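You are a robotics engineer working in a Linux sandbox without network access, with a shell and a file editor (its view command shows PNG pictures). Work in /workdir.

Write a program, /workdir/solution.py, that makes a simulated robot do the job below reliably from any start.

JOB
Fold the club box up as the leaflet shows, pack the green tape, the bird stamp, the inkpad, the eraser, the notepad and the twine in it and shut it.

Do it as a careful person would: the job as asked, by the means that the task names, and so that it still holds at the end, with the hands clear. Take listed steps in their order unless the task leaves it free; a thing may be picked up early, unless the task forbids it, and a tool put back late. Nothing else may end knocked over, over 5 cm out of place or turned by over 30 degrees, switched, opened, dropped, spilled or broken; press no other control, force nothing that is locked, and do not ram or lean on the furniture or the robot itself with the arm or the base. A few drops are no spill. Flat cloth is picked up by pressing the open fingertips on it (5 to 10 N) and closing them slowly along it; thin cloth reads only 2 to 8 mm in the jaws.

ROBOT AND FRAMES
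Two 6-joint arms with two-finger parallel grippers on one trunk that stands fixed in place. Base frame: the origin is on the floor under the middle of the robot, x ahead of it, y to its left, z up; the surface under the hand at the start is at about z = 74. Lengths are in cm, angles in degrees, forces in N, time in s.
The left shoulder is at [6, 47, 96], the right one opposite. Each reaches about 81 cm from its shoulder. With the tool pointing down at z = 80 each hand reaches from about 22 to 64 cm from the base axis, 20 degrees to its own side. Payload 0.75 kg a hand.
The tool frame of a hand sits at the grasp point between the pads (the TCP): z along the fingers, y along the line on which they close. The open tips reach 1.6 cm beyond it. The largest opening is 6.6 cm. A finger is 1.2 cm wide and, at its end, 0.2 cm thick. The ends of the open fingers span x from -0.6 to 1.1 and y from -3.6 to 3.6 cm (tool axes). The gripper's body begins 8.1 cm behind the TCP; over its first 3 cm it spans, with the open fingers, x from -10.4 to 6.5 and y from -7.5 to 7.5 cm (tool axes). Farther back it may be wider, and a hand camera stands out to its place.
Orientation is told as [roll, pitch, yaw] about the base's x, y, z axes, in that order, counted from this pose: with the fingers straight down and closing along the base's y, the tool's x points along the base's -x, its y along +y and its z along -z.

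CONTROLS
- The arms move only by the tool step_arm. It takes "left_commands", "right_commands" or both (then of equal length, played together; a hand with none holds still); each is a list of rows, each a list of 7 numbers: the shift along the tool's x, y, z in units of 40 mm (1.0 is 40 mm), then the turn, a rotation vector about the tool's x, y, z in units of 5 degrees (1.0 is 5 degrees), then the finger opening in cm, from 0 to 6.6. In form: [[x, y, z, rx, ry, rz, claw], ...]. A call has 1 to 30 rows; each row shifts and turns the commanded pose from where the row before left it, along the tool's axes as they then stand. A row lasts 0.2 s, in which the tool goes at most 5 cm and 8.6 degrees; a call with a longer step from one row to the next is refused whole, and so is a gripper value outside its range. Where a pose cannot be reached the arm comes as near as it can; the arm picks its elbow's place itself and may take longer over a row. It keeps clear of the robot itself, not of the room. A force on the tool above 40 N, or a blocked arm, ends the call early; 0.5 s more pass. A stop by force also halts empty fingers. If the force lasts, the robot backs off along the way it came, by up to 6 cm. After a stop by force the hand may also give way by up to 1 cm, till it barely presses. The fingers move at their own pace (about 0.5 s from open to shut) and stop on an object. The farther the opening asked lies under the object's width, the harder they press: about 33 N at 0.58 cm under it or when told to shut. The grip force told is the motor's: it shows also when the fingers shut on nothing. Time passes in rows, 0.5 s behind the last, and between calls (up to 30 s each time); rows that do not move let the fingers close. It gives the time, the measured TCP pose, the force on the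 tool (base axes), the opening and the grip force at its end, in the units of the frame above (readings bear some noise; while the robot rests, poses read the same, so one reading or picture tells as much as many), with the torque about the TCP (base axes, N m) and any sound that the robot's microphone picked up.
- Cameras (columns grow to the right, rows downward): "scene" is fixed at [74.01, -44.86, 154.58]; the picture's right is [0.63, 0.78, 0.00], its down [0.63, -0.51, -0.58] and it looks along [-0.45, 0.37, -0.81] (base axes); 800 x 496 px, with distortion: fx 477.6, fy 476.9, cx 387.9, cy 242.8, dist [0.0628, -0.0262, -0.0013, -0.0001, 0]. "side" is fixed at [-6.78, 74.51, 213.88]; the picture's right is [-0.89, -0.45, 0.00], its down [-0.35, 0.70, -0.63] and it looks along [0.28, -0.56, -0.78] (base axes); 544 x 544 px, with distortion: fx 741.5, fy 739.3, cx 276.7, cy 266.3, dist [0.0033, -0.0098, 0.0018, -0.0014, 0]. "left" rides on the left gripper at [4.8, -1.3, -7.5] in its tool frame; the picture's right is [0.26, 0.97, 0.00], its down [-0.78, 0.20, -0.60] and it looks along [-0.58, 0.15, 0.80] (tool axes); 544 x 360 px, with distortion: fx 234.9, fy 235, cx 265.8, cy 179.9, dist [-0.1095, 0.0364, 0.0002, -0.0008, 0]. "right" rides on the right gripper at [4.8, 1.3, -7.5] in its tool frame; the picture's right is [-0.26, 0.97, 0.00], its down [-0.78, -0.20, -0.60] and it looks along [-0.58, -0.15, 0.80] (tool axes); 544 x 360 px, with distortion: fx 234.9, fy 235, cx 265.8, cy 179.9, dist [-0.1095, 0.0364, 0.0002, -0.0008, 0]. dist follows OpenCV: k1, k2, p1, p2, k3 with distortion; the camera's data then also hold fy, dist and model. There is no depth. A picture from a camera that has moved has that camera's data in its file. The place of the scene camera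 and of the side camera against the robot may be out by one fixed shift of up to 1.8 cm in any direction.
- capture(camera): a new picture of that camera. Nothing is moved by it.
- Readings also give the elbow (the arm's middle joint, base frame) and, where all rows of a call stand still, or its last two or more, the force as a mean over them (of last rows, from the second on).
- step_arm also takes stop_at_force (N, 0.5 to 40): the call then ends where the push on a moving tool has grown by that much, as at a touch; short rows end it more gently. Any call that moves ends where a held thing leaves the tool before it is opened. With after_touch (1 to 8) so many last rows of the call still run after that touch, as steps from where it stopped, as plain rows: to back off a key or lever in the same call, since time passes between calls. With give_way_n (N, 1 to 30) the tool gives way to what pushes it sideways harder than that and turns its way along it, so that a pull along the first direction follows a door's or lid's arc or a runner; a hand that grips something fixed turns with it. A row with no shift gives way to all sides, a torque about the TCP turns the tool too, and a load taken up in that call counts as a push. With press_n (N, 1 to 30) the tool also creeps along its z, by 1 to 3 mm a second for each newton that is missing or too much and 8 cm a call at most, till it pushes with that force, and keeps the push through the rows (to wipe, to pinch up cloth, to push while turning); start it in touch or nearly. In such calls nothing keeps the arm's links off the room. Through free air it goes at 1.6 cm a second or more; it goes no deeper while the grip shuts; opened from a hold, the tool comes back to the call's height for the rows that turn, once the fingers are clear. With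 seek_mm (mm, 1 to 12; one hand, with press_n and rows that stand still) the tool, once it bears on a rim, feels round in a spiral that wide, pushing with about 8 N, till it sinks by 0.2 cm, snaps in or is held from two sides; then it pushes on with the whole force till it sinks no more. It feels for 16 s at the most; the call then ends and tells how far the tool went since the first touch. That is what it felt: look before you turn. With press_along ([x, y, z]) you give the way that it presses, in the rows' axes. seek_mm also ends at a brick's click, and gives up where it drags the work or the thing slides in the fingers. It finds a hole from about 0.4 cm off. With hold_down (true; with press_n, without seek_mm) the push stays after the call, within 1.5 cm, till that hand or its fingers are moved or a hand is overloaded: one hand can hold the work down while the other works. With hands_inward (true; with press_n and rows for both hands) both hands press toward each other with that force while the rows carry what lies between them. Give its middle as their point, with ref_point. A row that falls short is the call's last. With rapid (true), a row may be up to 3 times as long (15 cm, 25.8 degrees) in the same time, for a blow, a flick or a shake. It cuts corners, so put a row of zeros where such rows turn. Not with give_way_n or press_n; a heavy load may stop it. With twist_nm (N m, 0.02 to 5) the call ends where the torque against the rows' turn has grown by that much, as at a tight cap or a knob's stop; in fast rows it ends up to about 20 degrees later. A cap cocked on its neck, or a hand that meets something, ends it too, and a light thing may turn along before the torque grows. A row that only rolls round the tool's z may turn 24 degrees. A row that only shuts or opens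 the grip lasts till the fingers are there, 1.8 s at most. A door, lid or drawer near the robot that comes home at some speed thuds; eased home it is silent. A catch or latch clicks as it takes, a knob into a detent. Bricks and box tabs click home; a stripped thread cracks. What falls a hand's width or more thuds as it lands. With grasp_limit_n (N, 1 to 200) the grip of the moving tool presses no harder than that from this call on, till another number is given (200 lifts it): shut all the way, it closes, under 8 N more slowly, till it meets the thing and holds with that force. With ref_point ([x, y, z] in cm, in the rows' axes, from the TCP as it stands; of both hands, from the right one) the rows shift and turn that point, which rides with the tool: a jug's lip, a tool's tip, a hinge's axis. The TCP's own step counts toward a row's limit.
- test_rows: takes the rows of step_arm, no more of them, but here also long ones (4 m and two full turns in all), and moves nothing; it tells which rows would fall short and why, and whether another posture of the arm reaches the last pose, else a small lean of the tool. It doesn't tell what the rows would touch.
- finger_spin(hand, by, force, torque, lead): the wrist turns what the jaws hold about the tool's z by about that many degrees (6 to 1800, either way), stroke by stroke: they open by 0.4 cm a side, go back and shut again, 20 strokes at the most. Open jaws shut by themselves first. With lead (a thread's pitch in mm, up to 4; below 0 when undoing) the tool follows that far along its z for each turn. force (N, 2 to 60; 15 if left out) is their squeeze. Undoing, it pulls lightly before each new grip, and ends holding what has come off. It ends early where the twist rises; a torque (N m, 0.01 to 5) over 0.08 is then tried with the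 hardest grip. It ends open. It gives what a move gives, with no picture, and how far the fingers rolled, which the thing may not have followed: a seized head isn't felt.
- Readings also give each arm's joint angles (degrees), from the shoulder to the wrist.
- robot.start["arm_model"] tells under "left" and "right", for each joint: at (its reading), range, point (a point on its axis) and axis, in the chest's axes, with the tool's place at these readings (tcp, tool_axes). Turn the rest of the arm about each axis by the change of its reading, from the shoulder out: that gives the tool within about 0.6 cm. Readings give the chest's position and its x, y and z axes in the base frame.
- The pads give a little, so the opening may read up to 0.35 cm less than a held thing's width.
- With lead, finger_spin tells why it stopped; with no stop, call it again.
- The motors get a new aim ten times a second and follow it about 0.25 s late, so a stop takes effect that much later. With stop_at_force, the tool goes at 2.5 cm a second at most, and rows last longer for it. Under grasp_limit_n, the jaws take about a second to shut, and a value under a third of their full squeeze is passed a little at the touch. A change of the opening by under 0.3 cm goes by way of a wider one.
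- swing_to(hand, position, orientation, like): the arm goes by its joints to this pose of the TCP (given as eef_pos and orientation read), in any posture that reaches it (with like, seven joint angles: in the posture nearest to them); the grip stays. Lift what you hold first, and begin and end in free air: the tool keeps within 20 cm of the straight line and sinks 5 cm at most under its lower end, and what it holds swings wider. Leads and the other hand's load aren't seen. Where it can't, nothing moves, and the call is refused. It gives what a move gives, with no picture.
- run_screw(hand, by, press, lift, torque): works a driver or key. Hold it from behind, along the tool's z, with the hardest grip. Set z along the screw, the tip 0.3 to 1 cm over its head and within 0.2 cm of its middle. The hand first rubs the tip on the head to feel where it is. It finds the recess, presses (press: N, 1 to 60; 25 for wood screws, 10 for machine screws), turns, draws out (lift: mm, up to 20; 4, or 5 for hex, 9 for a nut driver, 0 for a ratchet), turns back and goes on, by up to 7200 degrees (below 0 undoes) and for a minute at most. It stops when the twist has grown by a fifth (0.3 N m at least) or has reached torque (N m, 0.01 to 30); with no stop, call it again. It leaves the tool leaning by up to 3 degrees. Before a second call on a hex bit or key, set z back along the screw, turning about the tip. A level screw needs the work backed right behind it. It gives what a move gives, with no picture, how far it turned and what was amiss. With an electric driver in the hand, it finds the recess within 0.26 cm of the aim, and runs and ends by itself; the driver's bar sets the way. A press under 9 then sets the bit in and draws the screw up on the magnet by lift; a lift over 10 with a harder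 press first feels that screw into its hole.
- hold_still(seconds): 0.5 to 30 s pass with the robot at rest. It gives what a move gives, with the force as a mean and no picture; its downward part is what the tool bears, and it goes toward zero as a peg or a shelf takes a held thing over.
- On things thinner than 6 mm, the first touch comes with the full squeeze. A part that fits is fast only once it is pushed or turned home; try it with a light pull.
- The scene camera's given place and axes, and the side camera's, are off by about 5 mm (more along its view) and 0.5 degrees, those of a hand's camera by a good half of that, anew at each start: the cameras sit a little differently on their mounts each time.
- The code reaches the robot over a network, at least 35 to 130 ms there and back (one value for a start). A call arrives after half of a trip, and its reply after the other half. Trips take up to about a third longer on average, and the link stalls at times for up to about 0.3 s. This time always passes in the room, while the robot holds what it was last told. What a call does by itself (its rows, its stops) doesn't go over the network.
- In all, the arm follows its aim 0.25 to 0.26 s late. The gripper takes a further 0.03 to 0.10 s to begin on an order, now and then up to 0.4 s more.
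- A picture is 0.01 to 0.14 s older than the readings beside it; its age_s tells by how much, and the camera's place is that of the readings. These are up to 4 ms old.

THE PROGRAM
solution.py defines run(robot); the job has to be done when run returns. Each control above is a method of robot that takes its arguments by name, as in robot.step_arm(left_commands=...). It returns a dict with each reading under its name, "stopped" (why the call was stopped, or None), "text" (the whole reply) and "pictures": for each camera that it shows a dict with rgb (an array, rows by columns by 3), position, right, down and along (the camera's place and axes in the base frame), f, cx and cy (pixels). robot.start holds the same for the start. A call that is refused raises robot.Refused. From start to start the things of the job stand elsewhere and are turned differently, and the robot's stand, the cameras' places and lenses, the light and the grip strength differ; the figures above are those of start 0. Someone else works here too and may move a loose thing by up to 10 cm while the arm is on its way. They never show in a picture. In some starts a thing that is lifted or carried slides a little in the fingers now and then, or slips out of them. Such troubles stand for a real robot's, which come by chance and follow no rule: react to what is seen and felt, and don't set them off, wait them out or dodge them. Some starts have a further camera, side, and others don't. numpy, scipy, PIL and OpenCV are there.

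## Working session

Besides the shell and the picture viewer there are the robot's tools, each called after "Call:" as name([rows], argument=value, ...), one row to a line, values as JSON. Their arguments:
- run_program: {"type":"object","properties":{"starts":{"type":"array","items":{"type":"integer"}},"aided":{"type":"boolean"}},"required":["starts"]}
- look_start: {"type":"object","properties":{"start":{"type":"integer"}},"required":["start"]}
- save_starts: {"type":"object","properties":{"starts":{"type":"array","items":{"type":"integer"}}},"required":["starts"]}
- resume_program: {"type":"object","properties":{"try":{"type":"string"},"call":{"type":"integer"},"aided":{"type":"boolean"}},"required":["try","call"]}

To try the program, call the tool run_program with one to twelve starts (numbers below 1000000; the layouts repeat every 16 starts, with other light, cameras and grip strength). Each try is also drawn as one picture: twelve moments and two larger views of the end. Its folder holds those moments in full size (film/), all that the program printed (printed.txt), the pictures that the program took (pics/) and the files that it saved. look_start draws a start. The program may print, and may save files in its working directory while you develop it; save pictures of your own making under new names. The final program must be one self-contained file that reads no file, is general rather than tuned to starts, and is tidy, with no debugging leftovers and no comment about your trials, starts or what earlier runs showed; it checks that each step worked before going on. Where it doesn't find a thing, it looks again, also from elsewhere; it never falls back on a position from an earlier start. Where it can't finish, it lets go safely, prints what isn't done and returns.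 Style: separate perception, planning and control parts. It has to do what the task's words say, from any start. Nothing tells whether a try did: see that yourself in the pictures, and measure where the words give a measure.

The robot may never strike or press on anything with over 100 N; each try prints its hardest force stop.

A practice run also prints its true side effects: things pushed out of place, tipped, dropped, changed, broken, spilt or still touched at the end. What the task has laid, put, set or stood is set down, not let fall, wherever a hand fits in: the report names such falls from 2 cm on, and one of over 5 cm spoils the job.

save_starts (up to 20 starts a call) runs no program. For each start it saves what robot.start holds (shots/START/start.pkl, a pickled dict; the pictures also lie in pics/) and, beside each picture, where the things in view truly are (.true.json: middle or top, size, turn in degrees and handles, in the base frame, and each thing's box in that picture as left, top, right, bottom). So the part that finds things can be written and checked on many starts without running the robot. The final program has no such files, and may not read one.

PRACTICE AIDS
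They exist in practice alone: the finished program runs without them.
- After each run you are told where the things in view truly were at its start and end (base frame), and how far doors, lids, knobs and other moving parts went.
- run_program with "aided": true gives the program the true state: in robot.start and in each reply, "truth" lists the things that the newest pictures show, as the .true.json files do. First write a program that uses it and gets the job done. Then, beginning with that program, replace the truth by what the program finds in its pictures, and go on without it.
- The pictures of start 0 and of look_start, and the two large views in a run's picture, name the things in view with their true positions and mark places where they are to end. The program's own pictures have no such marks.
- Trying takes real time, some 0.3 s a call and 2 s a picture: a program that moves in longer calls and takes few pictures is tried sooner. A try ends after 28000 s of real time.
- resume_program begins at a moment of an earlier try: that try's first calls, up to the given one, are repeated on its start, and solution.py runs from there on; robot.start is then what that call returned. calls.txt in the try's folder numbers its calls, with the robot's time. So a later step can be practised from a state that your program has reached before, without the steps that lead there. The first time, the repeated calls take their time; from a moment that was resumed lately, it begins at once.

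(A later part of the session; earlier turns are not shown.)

```bash
cd /workdir; cat lib/fold.py
```

```text
from motion import *
from shape import *

SIDE = {"left": 1, "right": -1}
TAG = {"left": "+", "right": "-"}
OTHER = {"left": "right", "right": "left"}
SET_SHARE = 0.6                   # the share of a held fold that stays in a crease


def aim(lean, azimuth, yaw):
    """Tool axes: turned by yaw about the vertical, then leant so that they point toward azimuth."""
    a = np.radians(azimuth)
    return turn([np.sin(a), -np.cos(a), 0], lean) @ turn(Z, yaw) @ TOOL_DOWN


def inward(hand, lean, yaw=0.0):
    """Tool axes that lean out to the hand's own side."""
    return aim(lean, -90 * SIDE[hand], yaw)


def by_finger(point, R, opening, side):
    """The pose that puts the tip of the finger on this side of the tool's y at a point."""
    return pose(point, R) @ pose((0, -side * opening / 2, 0))


def axes(x, z):
    return np.stack([x, np.cross(z, x), z], 1)


def flat_grasp(point, heading, facing):
    """A pose that pinches the flat blank: fingers pointing along heading, tool y up (facing 1) or down."""
    along = turn(Z, heading) @ X
    return pose((*point, CARD / 2), axes(np.cross(facing * Z, along), along))


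def polar(radius, degrees):
    return vec(radius * np.cos(np.radians(degrees)), 0, radius * np.sin(np.radians(degrees)))


def steps(first, last, size):
    return np.linspace(first, last, int(np.ceil(abs(last - first) / size)) + 1)


class Folder:
    """The hand movements that fold the box."""
    WORK_POSE = pose((35.5, -6.0, TABLE), turn(Z, 3))
    REST = {"left": pose((32, 20, TABLE + 14), aim(25, -70, -60)), "right": pose((33, -32, TABLE + 14), aim(20, 70, 55))}

    def __init__(self, world, mover):
        self.world, self.mover = world, mover

    def on_box(self, point, R):
        return self.world.box @ pose(point, R)

    def note(self, *what):
        pass

    def travel(self, hand, target, grip=None, height=7.0):
        """Up, across and down to a pose."""
        start = self.mover.aimed(hand)
        if grip is not None and grip < self.mover.arms[hand].grip - 1:
            self.mover.set_grip(hand, grip)
        level = max(TABLE + height, min(start[2, 3], target[2, 3]))
        way = [pose((*T[:2, 3], max(level, T[2, 3])), T[:3, :3]) for T in (start, target)]
        self.mover.place(hand, [T for T, end in zip(way, (start, target)) if T[2, 3] > end[2, 3] + 0.2] + [target], grip)

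    def rest(self, hand):
        self.mover.arms[hand].push = None
        start = self.mover.aimed(hand)
        lifted = pose((*start[:2, 3], max(start[2, 3], TABLE + 8)), start[:3, :3])
        self.mover.move(hand, lifted, free=True)
        self.mover.move(hand, self.REST[hand], OPEN, free=True)

    def pin(self, hand, point, R, force=16.0, opening=SHUT):
        """Hold the card down on the table with the fingertips."""
        lowest = apply(pose(R=R), hand_points(opening))[:, 2].min()
        at = self.on_box((*point, CARD - lowest), R)
        self.travel(hand, pose(0.8 * Z) @ at, opening)
        self.mover.move(hand, at, speed=3)
        self.mover.press(hand, -force * Z)

    def slide(self, hand, target, point=(2.0, 0.0)):
        """Slide the box to a pose, by pressing on its floor with both fingertips."""
        start = self.world.box
        change = to_rotvec(target[:3, :3] @ start[:3, :3].T)[2]
        R = start[:3, :3].T @ aim(12, -55 * SIDE[hand], -55 * SIDE[hand] - change / 2)
        self.pin(hand, point, R, 9.0, OPEN)
        held = inverse(start) @ self.mover.aimed(hand)
        self.mover.move(hand, target @ held, speed=5, spin=20)
        moved = self.mover.tip(hand) @ inverse(held)
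        self.world.x[:2], self.world.x[5] = moved[:2, 3], self.world.x[5] + change
        self.mover.arms[hand].push = None
        self.mover.move(hand, pose(6 * Z) @ self.mover.aimed(hand), free=True)
        self.world.loosen(0.6, 3.0)

    def pinch_up(self, hand, name, along, width, squeeze=11.0, force=22.0, tilt=16.0):
        """Start a flat flap: one fingertip holds its parent down while the other lifts its edge."""
        mover, arm = self.mover, self.mover.arms[hand]
        crease = self.world.frames()[PANELS[name][0]] @ crease_frame(name) @ pose((0, along, 0))
        inner = -1 if crease[:3, 0] @ vec(-0.3, 1, 0) > 0 else 1

        def at(degrees, opening, x, lift=0.0):
            R = turn(-Y, degrees) @ turn(Z, 90 * inner) @ TOOL_DOWN
            return crease @ by_finger((x, 0, CARD / 2 + lift), R, opening, inner)
        x = width + 0.35 - OPEN
        self.travel(hand, at(-2.2, OPEN, x, 0.8), OPEN)
        mover.move(hand, at(-2.2, OPEN, x), speed=3)
        mover.press(hand, -force * Z)
        self.note(hand, "pressed")
        mover.follow({hand: [arm.aim] * 5}, {hand: SHUT}, grasp_limit_n=squeeze)
        self.note(hand, "squeezed")
        opening = arm.width
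        x = apply(inverse(crease) @ mover.tip(hand), (0, inner * opening / 2, 0))[0]
        mover.move(hand, [at(a, opening - 0.15 * (a / 17) ** 2, x) for a in steps(0, tilt, 2.4)], spin=12)
        mover.wait(1.5)
        self.note(hand, "lifted")
        held = arm.width > opening - 0.5
        arm.push = None
        mover.move(hand, at(tilt, arm.width, x, 0.5))
        mover.move(hand, at(0, OPEN, x, 5), OPEN, free=True, grasp_limit_n=200)
        return held

    def pushed(self, hand, name, sides=(1, -1)):
        """The angle to which the fingers now push a panel, by the arm's readings."""
        arm = self.mover.arms[hand]
        T = inverse(self.world.frames()[PANELS[name][0]]) @ self.mover.tip(hand)
        return max(pushed_angle(name, apply(T, finger_points(arm.width, side)), 100) for side in sides)

    def sweep(self, hand, name, along, width, goal):
        """Slip a finger under a started flap, fold it right over and hold it there."""
        mover, opening, radius = self.mover, 2.4, width - 0.55
        crease = self.world.frames()[PANELS[name][0]] @ crease_frame(name) @ pose((0, along, 0))
        R = self.world.box[:3, :3] @ inward(hand, 45)

        def at(r, degrees):
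            return by_finger(apply(crease, polar(r, degrees)), R, opening, SIDE[hand])
        self.travel(hand, at(width + 1.1, 9), opening)
        mover.move(hand, [at(width + 0.7, 1.7), at(radius + 0.1, 2.2)], speed=3)
        self.note(hand, "under")
        mover.move(hand, [at(radius, a) for a in steps(2, goal, 9)[1:]], speed=4)
        more = np.clip(goal - self.pushed(hand, name), 0, 8)
        self.note(hand, "over", self.pushed(hand, name))
        mover.move(hand, at(radius, goal + more), speed=3)
        mover.wait(5)
        self.note(hand, "held", self.pushed(hand, name))
        mover.move(hand, [at(radius, a) for a in steps(goal, 70, 12)[1:]] + [at(width + 3, 60)], speed=6)
        self.world.expect(name, SET_SHARE * goal, 6)

    def fold_ear(self, hand, end, goal=149.0, radius=3.5, height=2.3):
        """Pinch an ear from above, turn it right in about its crease, hold it and bring it back to square."""
        mover, s = self.mover, SIDE[hand]
        name = ("front ear" if end < 0 else "back ear") + TAG[hand]
        angles = self.world.angles
        grasp = pose((end * (EAR_X + radius), s * (HALF_Y + height), CARD / 2), axes(-end * X, -s * Y))

        def at(degrees, back=0.0):
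            return panel_frames(self.world.box, {**angles, name: degrees})[name] @ grasp @ pose((0, 0, -back))
        first = angles[name]
        self.travel(hand, at(first, 3.5), 3.0, 9)
        mover.place(hand, at(first), speed=6)
        mover.set_grip(hand, SHUT)
        self.note(hand, "pinched")
        for part in np.array_split(steps(first, goal, 7.5)[1:], 3):
            mover.move(hand, [at(a) for a in part])
            self.note(hand, "turned", part[-1])
        mover.wait(5)
        self.note(hand, "held")
        mover.move(hand, [at(a) for a in steps(goal, SET_SHARE * goal, 7.5)[1:]])
        mover.set_grip(hand, 2.0)
        self.note(hand, "opened")
        mover.move(hand, at(SET_SHARE * goal, 5), free=True)
        self.world.expect(name, SET_SHARE * goal, 6)

    def play(self, hand, keys, speed, **options):
        """Move through poses, each with its finger opening."""
        poses, openings, last = [], [], (self.mover.aimed(hand), self.mover.arms[hand].grip)
        for target, opening in keys:
            distance, angle = gap(last[0], target)
            count = int(np.ceil(max(distance / speed, angle / 35, abs(opening - last[1]) / 6, 0.01) / 0.2))
            for t in np.arange(1, count + 1) / count:
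                poses.append(blend(last[0], target, t))
                openings.append(last[1] + t * (opening - last[1]))
            last = target, opening
        self.mover.follow({hand: self.mover.joint_path(hand, poses)}, {hand: openings}, **options)

    def pin_floor(self, hand, x=0.0, force=16.0):
        self.pin(hand, (x, 2.2 * SIDE[hand]), inward(hand, 28), force)

    def on_side(self, hand, x, height=2.3):
        """The pose that pinches the hand's own side wall from above."""
        s = SIDE[hand]
        return self.world.frames()["side" + TAG[hand]] @ pose((x, s * (HALF_Y + height), CARD / 2), axes(-X, -s * Y))

    def pinch(self, hand, grasp, opening=3.0, back=3.5):
        self.travel(hand, grasp @ pose((0, 0, -back)), opening, 9)
        self.mover.place(hand, grasp, speed=6)
        self.mover.set_grip(hand, SHUT)
        self.note(hand, "pinched")

    def let_go(self, hand, opening=2.0, back=5.0):
        self.mover.set_grip(hand, opening)
        self.mover.move(hand, self.mover.aimed(hand) @ pose((0, 0, -back)), free=True)

    def on_panel(self, name, grasp, box=None, **angles):
        """Where a pose, given in the flat blank, is carried by its panel."""
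        return panel_frames(self.world.box if box is None else box, {**self.world.angles, **angles})[name] @ grasp

    def raise_front(self, tip=33.0, flip=-1):
        """Tip the box up by a back ear, pinch the front wall at its end and turn it up against the ears."""
        mover, box = self.mover, self.world.box
        ear = flat_grasp((EAR_X + 3.4, HALF_Y + 2.2), -113, 1)
        wall = flat_grasp((-13.1, 6.9), -98, flip)
        boxes = [box @ about(vec(0, -HALF_Y - 0.2, 0), X, a) for a in steps(0, tip, 6)]
        self.pinch("right", self.on_panel("back ear+", ear))
        mover.move("right", [self.on_panel("back ear+", ear, b) for b in boxes], spin=20)
        self.world.put(boxes[-1])
        self.note("right", "tipped")
        self.pinch("left", self.on_panel("inner", wall), 5.0, 4.5)
        for part in np.array_split(steps(0, 92, 6)[1:], 3):
            mover.move("left", [self.on_panel("inner", wall, front=a) for a in part])
            self.note("left", "raised", part[-1])
        mover.move("left", [self.on_panel("inner", wall, front=92, top=a, inner=a) for a in steps(0, 12, 3)[1:]])
        mover.wait(5)
        self.note("left", "held")
        mover.move("left", [self.on_panel("inner", wall, front=a, top=(a - 50) / 3.5, inner=(a - 50) / 3.5) for a in steps(92, 56, 6)[1:]])
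        self.let_go("left", 3.0, 9.0)
        self.note("left", "out")
        self.world.expect("front", 53, 6)
        mover.move("right", [self.on_panel("back ear+", ear, b) for b in boxes[::-1]], spin=20)
        self.world.put(box)
        self.let_go("right")
        self.note("right", "down")

    def roll_over(self, radius=3.3):
        """Push the inner wall over the front ears and down, then press the double wall shut between the jaws."""
        def at(front, roll, off=0.0):
            top = min(90, 0.66 * roll)
            frame = panel_frames(np.eye(4), {"front": front, "top": top, "inner": roll - top})["inner"]
            point = apply(frame, (-HALF_X - WALL - WALL_TOP - radius, 0, -off))
            lean = np.interp(front + roll, (55, 130), (4, 20))
            point += (-0.3 * max(0, np.cos(np.radians(roll))), 0, 0.47 * np.sin(np.radians(lean)))
            outside = np.interp(roll, (70, 120), (-6.6, -5.8))
            opening = np.interp(roll, (10, 60), (0, 1)) * (point[0] - outside)
            R = turn(-Y, np.interp(roll, (0, 70), (7, 0))) @ inward("right", lean, 90)
            return self.world.box @ by_finger(point, R, opening, -1), opening
        self.pin("left", (8.5, 0.0), inward("left", 33), 22)
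        self.travel("right", at(50, 0, 2.2)[0], SHUT, 11)
        self.play("right", [at(50, 0, 1.6), at(62, 0, 1.0), at(74, 0, 0.4), at(86, 0)], 4)
        for roll in (20, 40, 60, 80, 100):
            self.play("right", [at(84, roll - 10), at(84, roll)], 3)
            self.note("right", roll)
        self.rest("left")
        for front, roll in ((86, 120), (89, 140), (90, 160), (90, 178)):
            self.play("right", [at(front, roll - 10), at(front, roll)], 3)
            self.note("right", roll)
        self.mover.set_grip("right", SHUT)
        self.mover.wait(3)
        self.note("right", "stapled")
        self.let_go("right", 2.5, 6)
        self.note("right", "released")
```

```bash
cd /workdir; cat lib/motion.py lib/shape.py lib/ex.py lib/dev.py
```

```text
from world import *

# ---------------------------------------------------------------------------------------------
# Control
# ---------------------------------------------------------------------------------------------
OPEN, SHUT = 6.6, 0.0


class Trouble(Exception):
    """A step could not be done as planned."""


class Arm:
    """One arm's command, and how far each of its soft joints trails that command."""
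    FRICTION = vec(0.18, 1.15, 0.55, 0.15, 0.35, 0.3)
    SAG = vec(-0.03, -0.5, 0.05, 0.3, -0.2, -0.1)
    STIFFNESS = vec(270, 530, 480, 140, 160, 30)      # N cm per degree
    push = load = None

    def __init__(self, hand, kinematics, reading):
        self.hand, self.kinematics = hand, kinematics
        self.grip = reading[hand + "_gripper_width"]
        self.lag = np.stack([self.SAG, self.FRICTION], 1)
        self.lag_covariance = np.array([np.diag([0.3, 0.25 * f]) ** 2 for f in self.FRICTION])
        self.read(reading)
        self.aim = self.q.copy()
        self.sense = np.zeros(6)
        self.command = self.q + self.SAG * [0, 0.6, 0, 0, 0, 0]

    def read(self, reading):
        rough = np.array(reading[self.hand + "_joint angles"])[Kinematics.MOVING]
        exact = self.kinematics.solve(tool_pose(reading, self.hand), rough)
        self.q = rough if exact is None or np.abs(exact - rough).max() > 0.6 else exact
        self.width = reading[self.hand + "_gripper_width"]
        self.force = vec(*reading[self.hand + "_force"])

    def learn(self, before, settled):
        """Update the joints' sag and friction from a move through free air."""
        travel = np.abs(self.q - before)
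        for i in range(6):
            self.lag_covariance[i, 0, 0] += (0.004 * travel.sum() * (0.2, 1, 1, 1.5, 1.5, 1)[i]) ** 2 + 0.01 ** 2
            if settled[i]:
                h, P = vec(1, self.sense[i]), self.lag_covariance[i]
                gain = P @ h / (h @ P @ h + 0.04 ** 2)
                self.lag[i] += gain * (self.command[i] - self.q[i] - h @ self.lag[i])
                self.lag_covariance[i] = P - np.outer(gain, h @ P)
        self.lag[:, 1] = np.clip(self.lag[:, 1], 0.4 * self.FRICTION, 1.8 * self.FRICTION)

    def commands(self, aims):
        """Joint commands that make the soft joints follow these aims, and the run since each reversal."""
        commands, sense, run = [], self.sense.copy(), np.zeros(6)
        last = self.aim + (0 if self.load is None else self.load)
        for aim in aims:
            self.load = np.zeros(6)
            if self.push is not None:
                self.load = np.degrees(self.kinematics.jacobian(aim)[1][:3]).T @ self.push / self.STIFFNESS
            aim = aim + self.load
            step = aim - last
            new = np.where(np.abs(step) > 0.015, np.sign(step), sense)
            if not commands and np.abs((new - sense) * self.lag[:, 1]).max() > 0.2:
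                commands.append(last + self.lag[:, 0] + 0.85 * new * self.lag[:, 1])
            run = np.where(new == sense, run, 0) + np.abs(step)
            sense, last = new, aim
            commands.append(aim + self.lag[:, 0] + sense * self.lag[:, 1])
        return commands, sense, run


class Mover:
    """Moves the fingertips along true poses, through step_arm."""
    ROW_SHIFT, ROW_TURN = 4.9, 8.4

    def __init__(self, robot, world, reading):
        self.robot, self.world, self.reading = robot, world, reading
        self.arms = {h: Arm(h, world.kinematics[h], reading) for h in HANDS}

    def tip(self, hand):
        return self.world.tip(hand, self.arms[hand].q)

    def aimed(self, hand):
        return self.world.tip(hand, self.arms[hand].aim)

    def joint_path(self, hand, poses):
        q, path = self.arms[hand].aim, []
        for target in poses:
            q = self.world.joints_for(hand, target, q)
            if q is None:
                raise Trouble(f"the {hand} hand cannot reach {np.round(target[:3, 3], 1)}")
            path.append(q)
        return path

    def line(self, hand, targets, speed=15.0, spin=38.0):
        """Poses along straight lines through the targets, one for each row (speed in cm/s, spin in deg/s)."""
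        poses, last = [], self.aimed(hand)
        for target in targets:
            distance, angle = gap(last, target)
            count = max(1, int(np.ceil(max(distance / speed, angle / spin) / 0.2 - 1e-6)))
            poses += [blend(last, target, (i + 1) / count) for i in range(count)]
            last = target
        return poses

    def follow(self, paths, grips=None, free=False, **options):
        """Play joint paths, given for one hand or both, together."""
        grips = grips or {}
        plans = {}
        for hand, path in paths.items():
            arm = self.arms[hand]
            commands, sense, run = arm.commands(path)
            plans[hand] = (commands, sense, run, arm.q.copy())
        length = max(len(plan[0]) for plan in plans.values())
        tracks = {h: [self.arms[h].command] + plan[0] + [plan[0][-1]] * (length - len(plan[0])) for h, plan in plans.items()}
        openings = {}
        for hand in paths:
            given = list(np.atleast_1d(grips.get(hand, self.arms[hand].grip)))
            lead = len(plans[hand][0]) - len(paths[hand]) if len(given) > 1 else 0
            openings[hand] = (given[:1] * lead + given + given[-1:] * length)[:length]
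        rows = self._rows(tracks, openings)
        for first in range(0, len(next(iter(rows.values()))), 30):
            self._call({h: r[first:first + 30] for h, r in rows.items()}, options)
        for hand, (commands, sense, run, before) in plans.items():
            arm = self.arms[hand]
            arm.command, arm.aim, arm.sense, arm.grip = commands[-1], paths[hand][-1], sense, openings[hand][-1]
            if free:
                arm.learn(before, (run > 0.1) & (np.abs(arm.q - before) > 0.08))
                arm.aim = arm.q.copy()

    def _rows(self, tracks, openings):
        poses = {h: [self.arms[h].kinematics.forward(q)[0] for q in track] for h, track in tracks.items()}
        rows = {h: [] for h in tracks}
        for i in range(len(next(iter(openings.values())))):
            gaps = np.array([gap(p[i], p[i + 1]) for p in poses.values()])
            parts = max(1, int(np.ceil((gaps / [self.ROW_SHIFT, self.ROW_TURN]).max())))
            for hand, p in poses.items():
                for k in range(parts):
                    step = inverse(blend(p[i], p[i + 1], k / parts)) @ blend(p[i], p[i + 1], (k + 1) / parts)
                    rows[hand].append([*map(float, step[:3, 3] / 4), *map(float, to_rotvec(step[:3, :3]) / 5),
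                                       float(np.clip(openings[hand][i], SHUT, OPEN))])
        return rows

    def _call(self, rows, options):
        reply = self.robot.step_arm(**{h + "_commands": r for h, r in rows.items()}, **options)
        self._take(reply)
        short = [key for key in reply if "out of reach" in key]
        if reply["stopped"] or short:
            for hand in rows:
                arm = self.arms[hand]
                arm.command, arm.aim, arm.sense = arm.q.copy(), arm.q.copy(), np.zeros(6)
            raise Trouble(str(reply["stopped"] or short[0]))

    def move(self, hand, targets, grip=None, speed=15.0, spin=38.0, free=False, **options):
        targets = [targets] if np.ndim(targets) == 2 else targets
        path = self.joint_path(hand, self.line(hand, targets, speed, spin))
        self.follow({hand: path}, None if grip is None else {hand: grip}, free, **options)

    def place(self, hand, targets, grip=None, speed=15.0, within=0.1):
        """Move through free air and correct till the fingertips are there."""
        self.move(hand, targets, grip, speed, free=True)
        target = targets if np.ndim(targets) == 2 else targets[-1]
        for _ in range(2):
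            if gap(self.tip(hand), target)[0] > within:
                self.move(hand, target, free=True)

    def press(self, hand, force, **options):
        """Push with this force from now on, through the give of the joints."""
        self.arms[hand].push = force
        self.follow({hand: [self.arms[hand].aim]}, **options)

    def wait(self, seconds):
        self._take(self.robot.hold_still(seconds=seconds))

    def _take(self, reading):
        self.reading = reading
        for arm in self.arms.values():
            arm.read(reading)

    def set_grip(self, hand, opening, **options):
        self.follow({hand: [self.arms[hand].aim] * 2}, {hand: opening}, **options)

    def picture(self, camera):
        picture = Picture(camera, self.robot.capture(camera=camera)["pictures"][camera])
        self.world.attach(picture, self.arms[camera].q if camera in HANDS else None)
        return picture
from card import *

# ---------------------------------------------------------------------------------------------
# The gripper's shape, in the tip frame (origin between the fingertips, z along the fingers)
# ---------------------------------------------------------------------------------------------
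FINGER_LENGTH = 7.0
BODY = [((-3.1, -7.5, -12.6), (2.9, 7.5, -9.6)), ((2.9, -3.0, -11.1), (5.9, 3.0, -9.0)),
        ((-11.2, -2.7, -15.6), (-3.1, 2.7, -11.1)), ((-3.5, -3.3, -23.0), (3.0, 3.3, -12.6))]


def block_points(low, high, step):
    axes = [np.linspace(a, b, int((b - a) / step) + 2) for a, b in zip(low, high)]
    points = np.stack(np.meshgrid(*axes), -1).reshape(-1, 3)
    return points[((points == low) | (points == high)).any(1)]


def finger_surface(step):
    """Points on the finger on the +y side when the jaws are shut."""
    rows = []
    for back in np.arange(0, FINGER_LENGTH, step):
        low, high = vec(-0.47 - 0.356 * back, 0.097 * back), vec(0.48 + 0.203 * back, min(0.28 + 0.426 * back, 2.7))
        rows.append(np.c_[block_points_2d(low, high, step * (1 + 0.4 * back)), ])
        rows[-1] = np.c_[rows[-1], np.full(len(rows[-1]), -back)]
    return np.vstack(rows)


def block_points_2d(low, high, step):
    axes = [np.linspace(a, b, int((b - a) / step) + 2) for a, b in zip(low, high)]
    points = np.stack(np.meshgrid(*axes), -1).reshape(-1, 2)
    return points[((points == low) | (points == high)).any(1)]


FINGER = finger_surface(0.1)
CARRIAGE = block_points((-2.9, 0.3, -9.6), (2.3, 2.7, -FINGER_LENGTH), 0.8)
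BODY_POINTS = np.vstack([block_points(low, high, 0.9) for low, high in BODY])


def finger_points(opening, side, points=FINGER):
    return (points + [0, opening / 2, 0]) * [1, side, 1]


def hand_points(opening):
    finger = np.vstack([FINGER[::5], CARRIAGE])
    return np.vstack([finger_points(opening, 1, finger), finger_points(opening, -1, finger), BODY_POINTS])


def outline_distance(outline, points):
    """How far points (x, y) lie outside an outline."""
    a = outline[:, :2]
    d = np.roll(a, -1, 0) - a
    offset = points[:, None, :2] - a
    t = np.clip((offset * d).sum(2) / ((d * d).sum(1) + 1e-9), 0, 1)
    return np.linalg.norm(offset - t[..., None] * d, axis=2).min(1) * ~inside(outline, points)


def panel_distance(name, frame, points):
    local = apply(inverse(frame), points)
    return np.hypot(outline_distance(OUTLINES[name], local), np.maximum(np.abs(local[:, 2] - CARD / 2) - CARD / 2, 0))


def crease_frame(name):
    """A crease in the flat blank: x out along its panel, z up; folding turns x toward z."""
    _, point, axis, _ = PANELS[name]
    out = np.cross(Z, axis)
    return pose(vec(*point, CARD / 2), np.stack([out, np.cross(Z, out), Z], 1))


def pushed_angle(name, points, near):
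    """The angle to which points, given in the frame of the parent panel, push a panel from behind."""
    crease = crease_frame(name)
    x, y, z = apply(inverse(crease), points).T
    radius = np.hypot(x, z)
    angle = near + wrap(np.degrees(np.arctan2(z, x) + np.arcsin(np.minimum(CARD / 2 / radius, 1))) - near)
    touching = inside(OUTLINES[name], apply(crease, np.c_[radius, y, 0 * y]))
    return angle[touching].max() if touching.any() else -np.inf
"""dev wrapper of the folder: truth logging, dry runs"""
from dev import *
from fold import *
class F(Folder):
    def __init__(s,robot,resume=None):
        s.d=Dev(robot,resume); s.link=s.d.link; s.W=s.world=s.d.W; s.M=s.mover=s.d.M; s.ck=s.d.ck; s.last={}
    def note(s,h,*tag):
        a=s.M.arms[h]; Bi=inverse(s.W.box); t=tbox(s.link); A=tang(s.link)
        ch=' '.join('%s=%.0f'%(k,v) for k,v in A.items() if abs(v-s.last.get(k,0))>1.5); s.last.update({k:v for k,v in A.items() if abs(v-s.last.get(k,0))>1.5})
        log(s.link.calls,*tag,h[0],(Bi@s.M.tip(h))[:3,3],'F',(Bi[:3,:3]@a.force).round().astype(int),'w',a.width,'|',t and '%s %s %s'%(t['centre'],t['yaw']+90,t['tilt'] or ''),ch)
    def snap(s,*cams):
        for c in cams: Image.fromarray(s.M.picture(c).rgb).save('s%03d_%s.png'%(s.link.calls,c))
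    def look(s,*cams,shift=.4,yaw=1.5):
        W=s.W; W.loosen(shift,yaw)
        for k,v in tang(s.link).items():
            if abs(v)>1.5 or abs(W.angles[k])>1.5: W.expect(k,v,4)
        ps=[s.M.picture(c) for c in cams]; pickle.dump((W,ps,s.link.truth),open('look%03d.pk'%s.link.calls,'wb'))
        q=W.update(ps); t=tbox(s.link); A=tang(s.link)
        log(s.link.calls,'look',*cams,q,W.x[[0,1,5]],t and (t['centre'][:2],t['yaw']+90),' '.join('%s:%.0f/%.0f'%(k,W.angles[k],v) for k,v in A.items() if abs(v)>1.5))
        for i,p in enumerate(ps): Image.fromarray(overlay(W,p,W.edges[i])).save('o%03d_%s.png'%(s.link.calls,p.camera))
class DryMover(Mover):
    def follow(s,paths,grips=None,free=False,**o):
        for h,path in paths.items():
            a=s.arms[h]; g=list(np.atleast_1d((grips or {}).get(h,a.grip))); g=(g+g[-1:]*len(path))[:len(path)]
            if 'grasp_limit_n' in o and g[-1]==0: g=[6.1]*len(path)
            for i,(q,w) in enumerate(zip(path,g)):
                a.q=a.aim=q; a.width=a.grip=w
                if i%s.every==0 or i==len(path)-1: s.scan(h)
            s.rows+=len(path)+3
    def scan(s,h):
        W=s.world; T=s.tip(h); p=apply(T,hand_points(s.arms[h].width)); o=OTHER[h]; F_=W.frames(); nb=len(BODY_POINTS)
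        v={'reach':60.5-np.linalg.norm(apply(T,[-.6,0,-21.6])-W.kinematics[h].shoulder),'plat':np.hypot(np.maximum(p[:,0]-17,0),np.maximum(p[:,2]-83.3,0)).min(),
           'body':p[-nb:,2].min()-74,'hands':cKDTree(apply(s.tip(o),hand_points(s.arms[o].width))).query(p[::3])[0].min()}
        v.update({n:panel_distance(n,F_[n],p[p[:,2]<95]).min() for n in NAMES if (p[:,2]<95).any()})
        for k,x in v.items(): s.worst[k]=min(x,s.worst.get(k,99))
    def wait(s,t): s.rows+=5*t
class Dry(Folder):
    def __init__(s,box=None,start=5):
        sys.path.append('/workdir'); from util import load
        st=load(start); s.W=s.world=W=World(st); s.M=s.mover=DryMover(None,W,st); s.M.worst={}; s.M.rows=0; s.M.every=2
        B=s.WORK_POSE if box is None else box; W.x[:2]=B[:2,3]; W.x[5]=to_rotvec(B[:3,:3])[2]
    def note(s,h,*tag):
        w=s.M.worst; print('%4.0f'%(s.M.rows/5),h[0],*[round(x,1) if isinstance(x,float) else x for x in tag],'|',' '.join('%s %.1f'%(k,v) for k,v in w.items() if v<{'reach':6,'plat':4,'body':3,'hands':6}.get(k,.5))); s.M.worst={}
    def look(s,*a,**k): pass
    def ck(s,n): pass
    def set(s,**k):
        for n,v in k.items():
            for h in HINGES:
                if h.replace(' ','_').rstrip('+-')==n: s.W.expect(h,v,1)
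"""development harness: logging, checkpoints, overlays"""
import sys, os, pickle, time, traceback
from motion import *
from PIL import Image
np.set_printoptions(precision=2,suppress=True,linewidth=200)
SH={'left side':'side+','right side':'side-','left front ear':'front ear+','right front ear':'front ear-','left back ear':'back ear+','right back ear':'back ear-','front wall':'front','wall top':'top','inner wall':'inner','back wall':'back','lid':'lid','lid flap':'flap','left lid wing':'wing+','right lid wing':'wing-'}
def log(*a):
    with open('log.txt','a') as f: print(*[np.round(x,2) if isinstance(x,(float,np.floating)) else x for x in a],file=f)
class Link:
    def __init__(s,robot,calls=0): s._r=robot; s.calls=calls; s.start=robot.start; s.Refused=robot.Refused; s.truth=robot.start.get('truth'); s.last=robot.start
    def __getattr__(s,n):
        if n.startswith('_'): raise AttributeError(n)
        def f(**k):
            s.calls+=1; r=getattr(s._r,n)(**k); s.truth=r.get('truth',s.truth)
            if 'time_s' in r: s.last=r
            for key in r:
                if 'sound' in key or 'heard' in key or 'microphone' in key: log('   SOUND',key,r[key])
            return r
        return f
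def tstr(link):
    o=[]
    for t in link.truth or []:
        if t['name']=='club box': o.append('box %s %s t%s'%(t['centre'],t['yaw'],t['tilt']))
        elif 'now' in t and abs(t['now'])>.4: o.append('%s=%.0f'%(SH.get(t['name'][9:],t['name']),t['now']))
    return ' '.join(o)
def tang(link): return {SH[t['name'][9:]]:t['now'] for t in link.truth or [] if 'now' in t and t['name'][9:] in SH}
def overlay(W,p,e=None,k=1):
    im=p.rgb.copy()
    if k!=1: im=cv2.resize(im,None,fx=k,fy=k,interpolation=cv2.INTER_CUBIC)
    if e is None: e=Edges(p,W.camera_pose(p),W.frames()); e.found=e.visible=np.ones(len(e.pixels),bool)
    for u,f,v,s in zip(e.pixels,e.found,e.visible,e.silhouette):
        cv2.circle(im,(int((u[0]+.5)*k),int((u[1]+.5)*k)),1,((0,150,0) if s else (0,0,255)) if f else (255,0,0) if v else (120,120,120),-1)
    return im
def aim(tilt,az,yaz):
    a=np.radians(az); return turn([np.sin(a),-np.cos(a),0],tilt)@turn(Z,yaz)@TOOL_DOWN
class Dev:
    def __init__(s,robot,resume=None):
        if resume:
            s.W,arms,calls=pickle.load(open('/workdir/runs/%s.ck'%resume,'rb')); s.link=Link(robot,calls)
            s.M=Mover.__new__(Mover); s.M.robot,s.M.world,s.M.arms,s.M.reading=s.link,s.W,arms,robot.start; return
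        s.link=Link(robot); st=robot.start; s.W=W=World(st); s.M=Mover(s.link,W,st)
        pics=[Picture(c,p) for c,p in st['pictures'].items()]
        for p in pics:
            if p.camera in HANDS: log('mount',W.set_mount(p.camera,p,st),W.shift[p.camera]); W.attach(p,s.M.arms[p.camera].q)
        t=[t for t in st['truth'] if t['name']=='club box'][0]; W.x[:2]=t['centre'][:2]; W.x[5]=t['yaw']+90
        W.P[0,0]=W.P[1,1]=.05**2; W.P[5,5]=.3**2
        log('fit',W.update(pics),W.x[:6])
    def ck(s,name):
        pickle.dump((s.W,s.M.arms,s.link.calls),open(name+'.ck','wb')); log('CK',name,s.link.calls)
    def B(s,p,R=None): return s.W.box@pose(p,R)
    def st(s,h,tag=''):
        a=s.M.arms[h]; Bi=inverse(s.W.box)
        log(s.link.calls,tag,h[0],'tip',(Bi@s.M.tip(h))[:3,3],'F',Bi[:3,:3]@a.force,'w',a.width,'|',tstr(s.link))
    def look(s,*cams,fit=True):
        ps=[s.M.picture(c) for c in cams]
        pickle.dump((s.W,ps,s.link.truth),open('look%03d.pk'%s.link.calls,'wb'))
        if fit:
            q=s.W.update(ps); log(s.link.calls,'look',cams,q,s.W.x[:6],{k:round(v) for k,v in s.W.angles.items() if abs(v)>.5},'|',tstr(s.link))
        for i,p in enumerate(ps): Image.fromarray(overlay(s.W,p,s.W.edges[i]) if fit else p.rgb).save('o%03d_%s.png'%(s.link.calls,p.camera))
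        return ps
def guard(f):
    def run(robot):
        try: f(robot)
        except Exception: log("ERR",[(f.name,f.lineno) for f in traceback.extract_tb(sys.exc_info()[2])],traceback.format_exc().strip().split("\n")[-1][:300])
    return run
def startno(): return int(os.getcwd().split('start')[-1].split('_')[0].split('/')[0])
def tbox(link):
    t=[t for t in link.truth or [] if t['name']=='club box']
    return t[0] if t else None
def record(d):
    """log command minus reading and joint torques after each follow"""
    M=d.M; old=M.follow; data=[]
    def follow(paths,*a,**k):
        old(paths,*a,**k)
        for h in paths:
            arm=M.arms[h]; T,J=arm.kinematics.jacobian(arm.q); r=M.reading
            tau=np.degrees(J[:3]).T@np.array(r[h+'_force'])/100+J[3:].T@np.array(r[h+'_ft_torque'])
            data.append((h,arm.command-arm.q,tau,arm.q.copy()))
        pickle.dump(data,open('stiff.pk','wb'))
    M.follow=follow
from shape import *
from scipy.spatial import cKDTree
def clear(W,hands,skip=()):
    """design check: hands = {name:(tip pose, opening)}"""
    out=[]; P={h:apply(T,hand_points(w)) for h,(T,w) in hands.items()}; F=W.frames()
    for h,p in P.items():
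        T=hands[h][0]; wrist=apply(T,[-.6,0,-21.6]); nb=len(BODY_POINTS)
        plat=np.hypot(np.maximum(p[:,0]-17,0),np.maximum(p[:,2]-83.3,0)).min()
        ds={n:panel_distance(n,F[n],p).min() for n in NAMES if n not in skip}
        out.append('%s reach %.0f plat %.1f low %.2f body %.1f %s'%(h[0],np.linalg.norm(wrist-W.kinematics[h].shoulder),plat,p[:,2].min()-74,p[-nb:,2].min()-74,' '.join('%s:%.1f'%(n,v) for n,v in ds.items() if v<.8)))
    if len(P)==2: out.append('hands %.1f'%cKDTree(P['left']).query(P['right'])[0].min())
    return ' | '.join(out)
```

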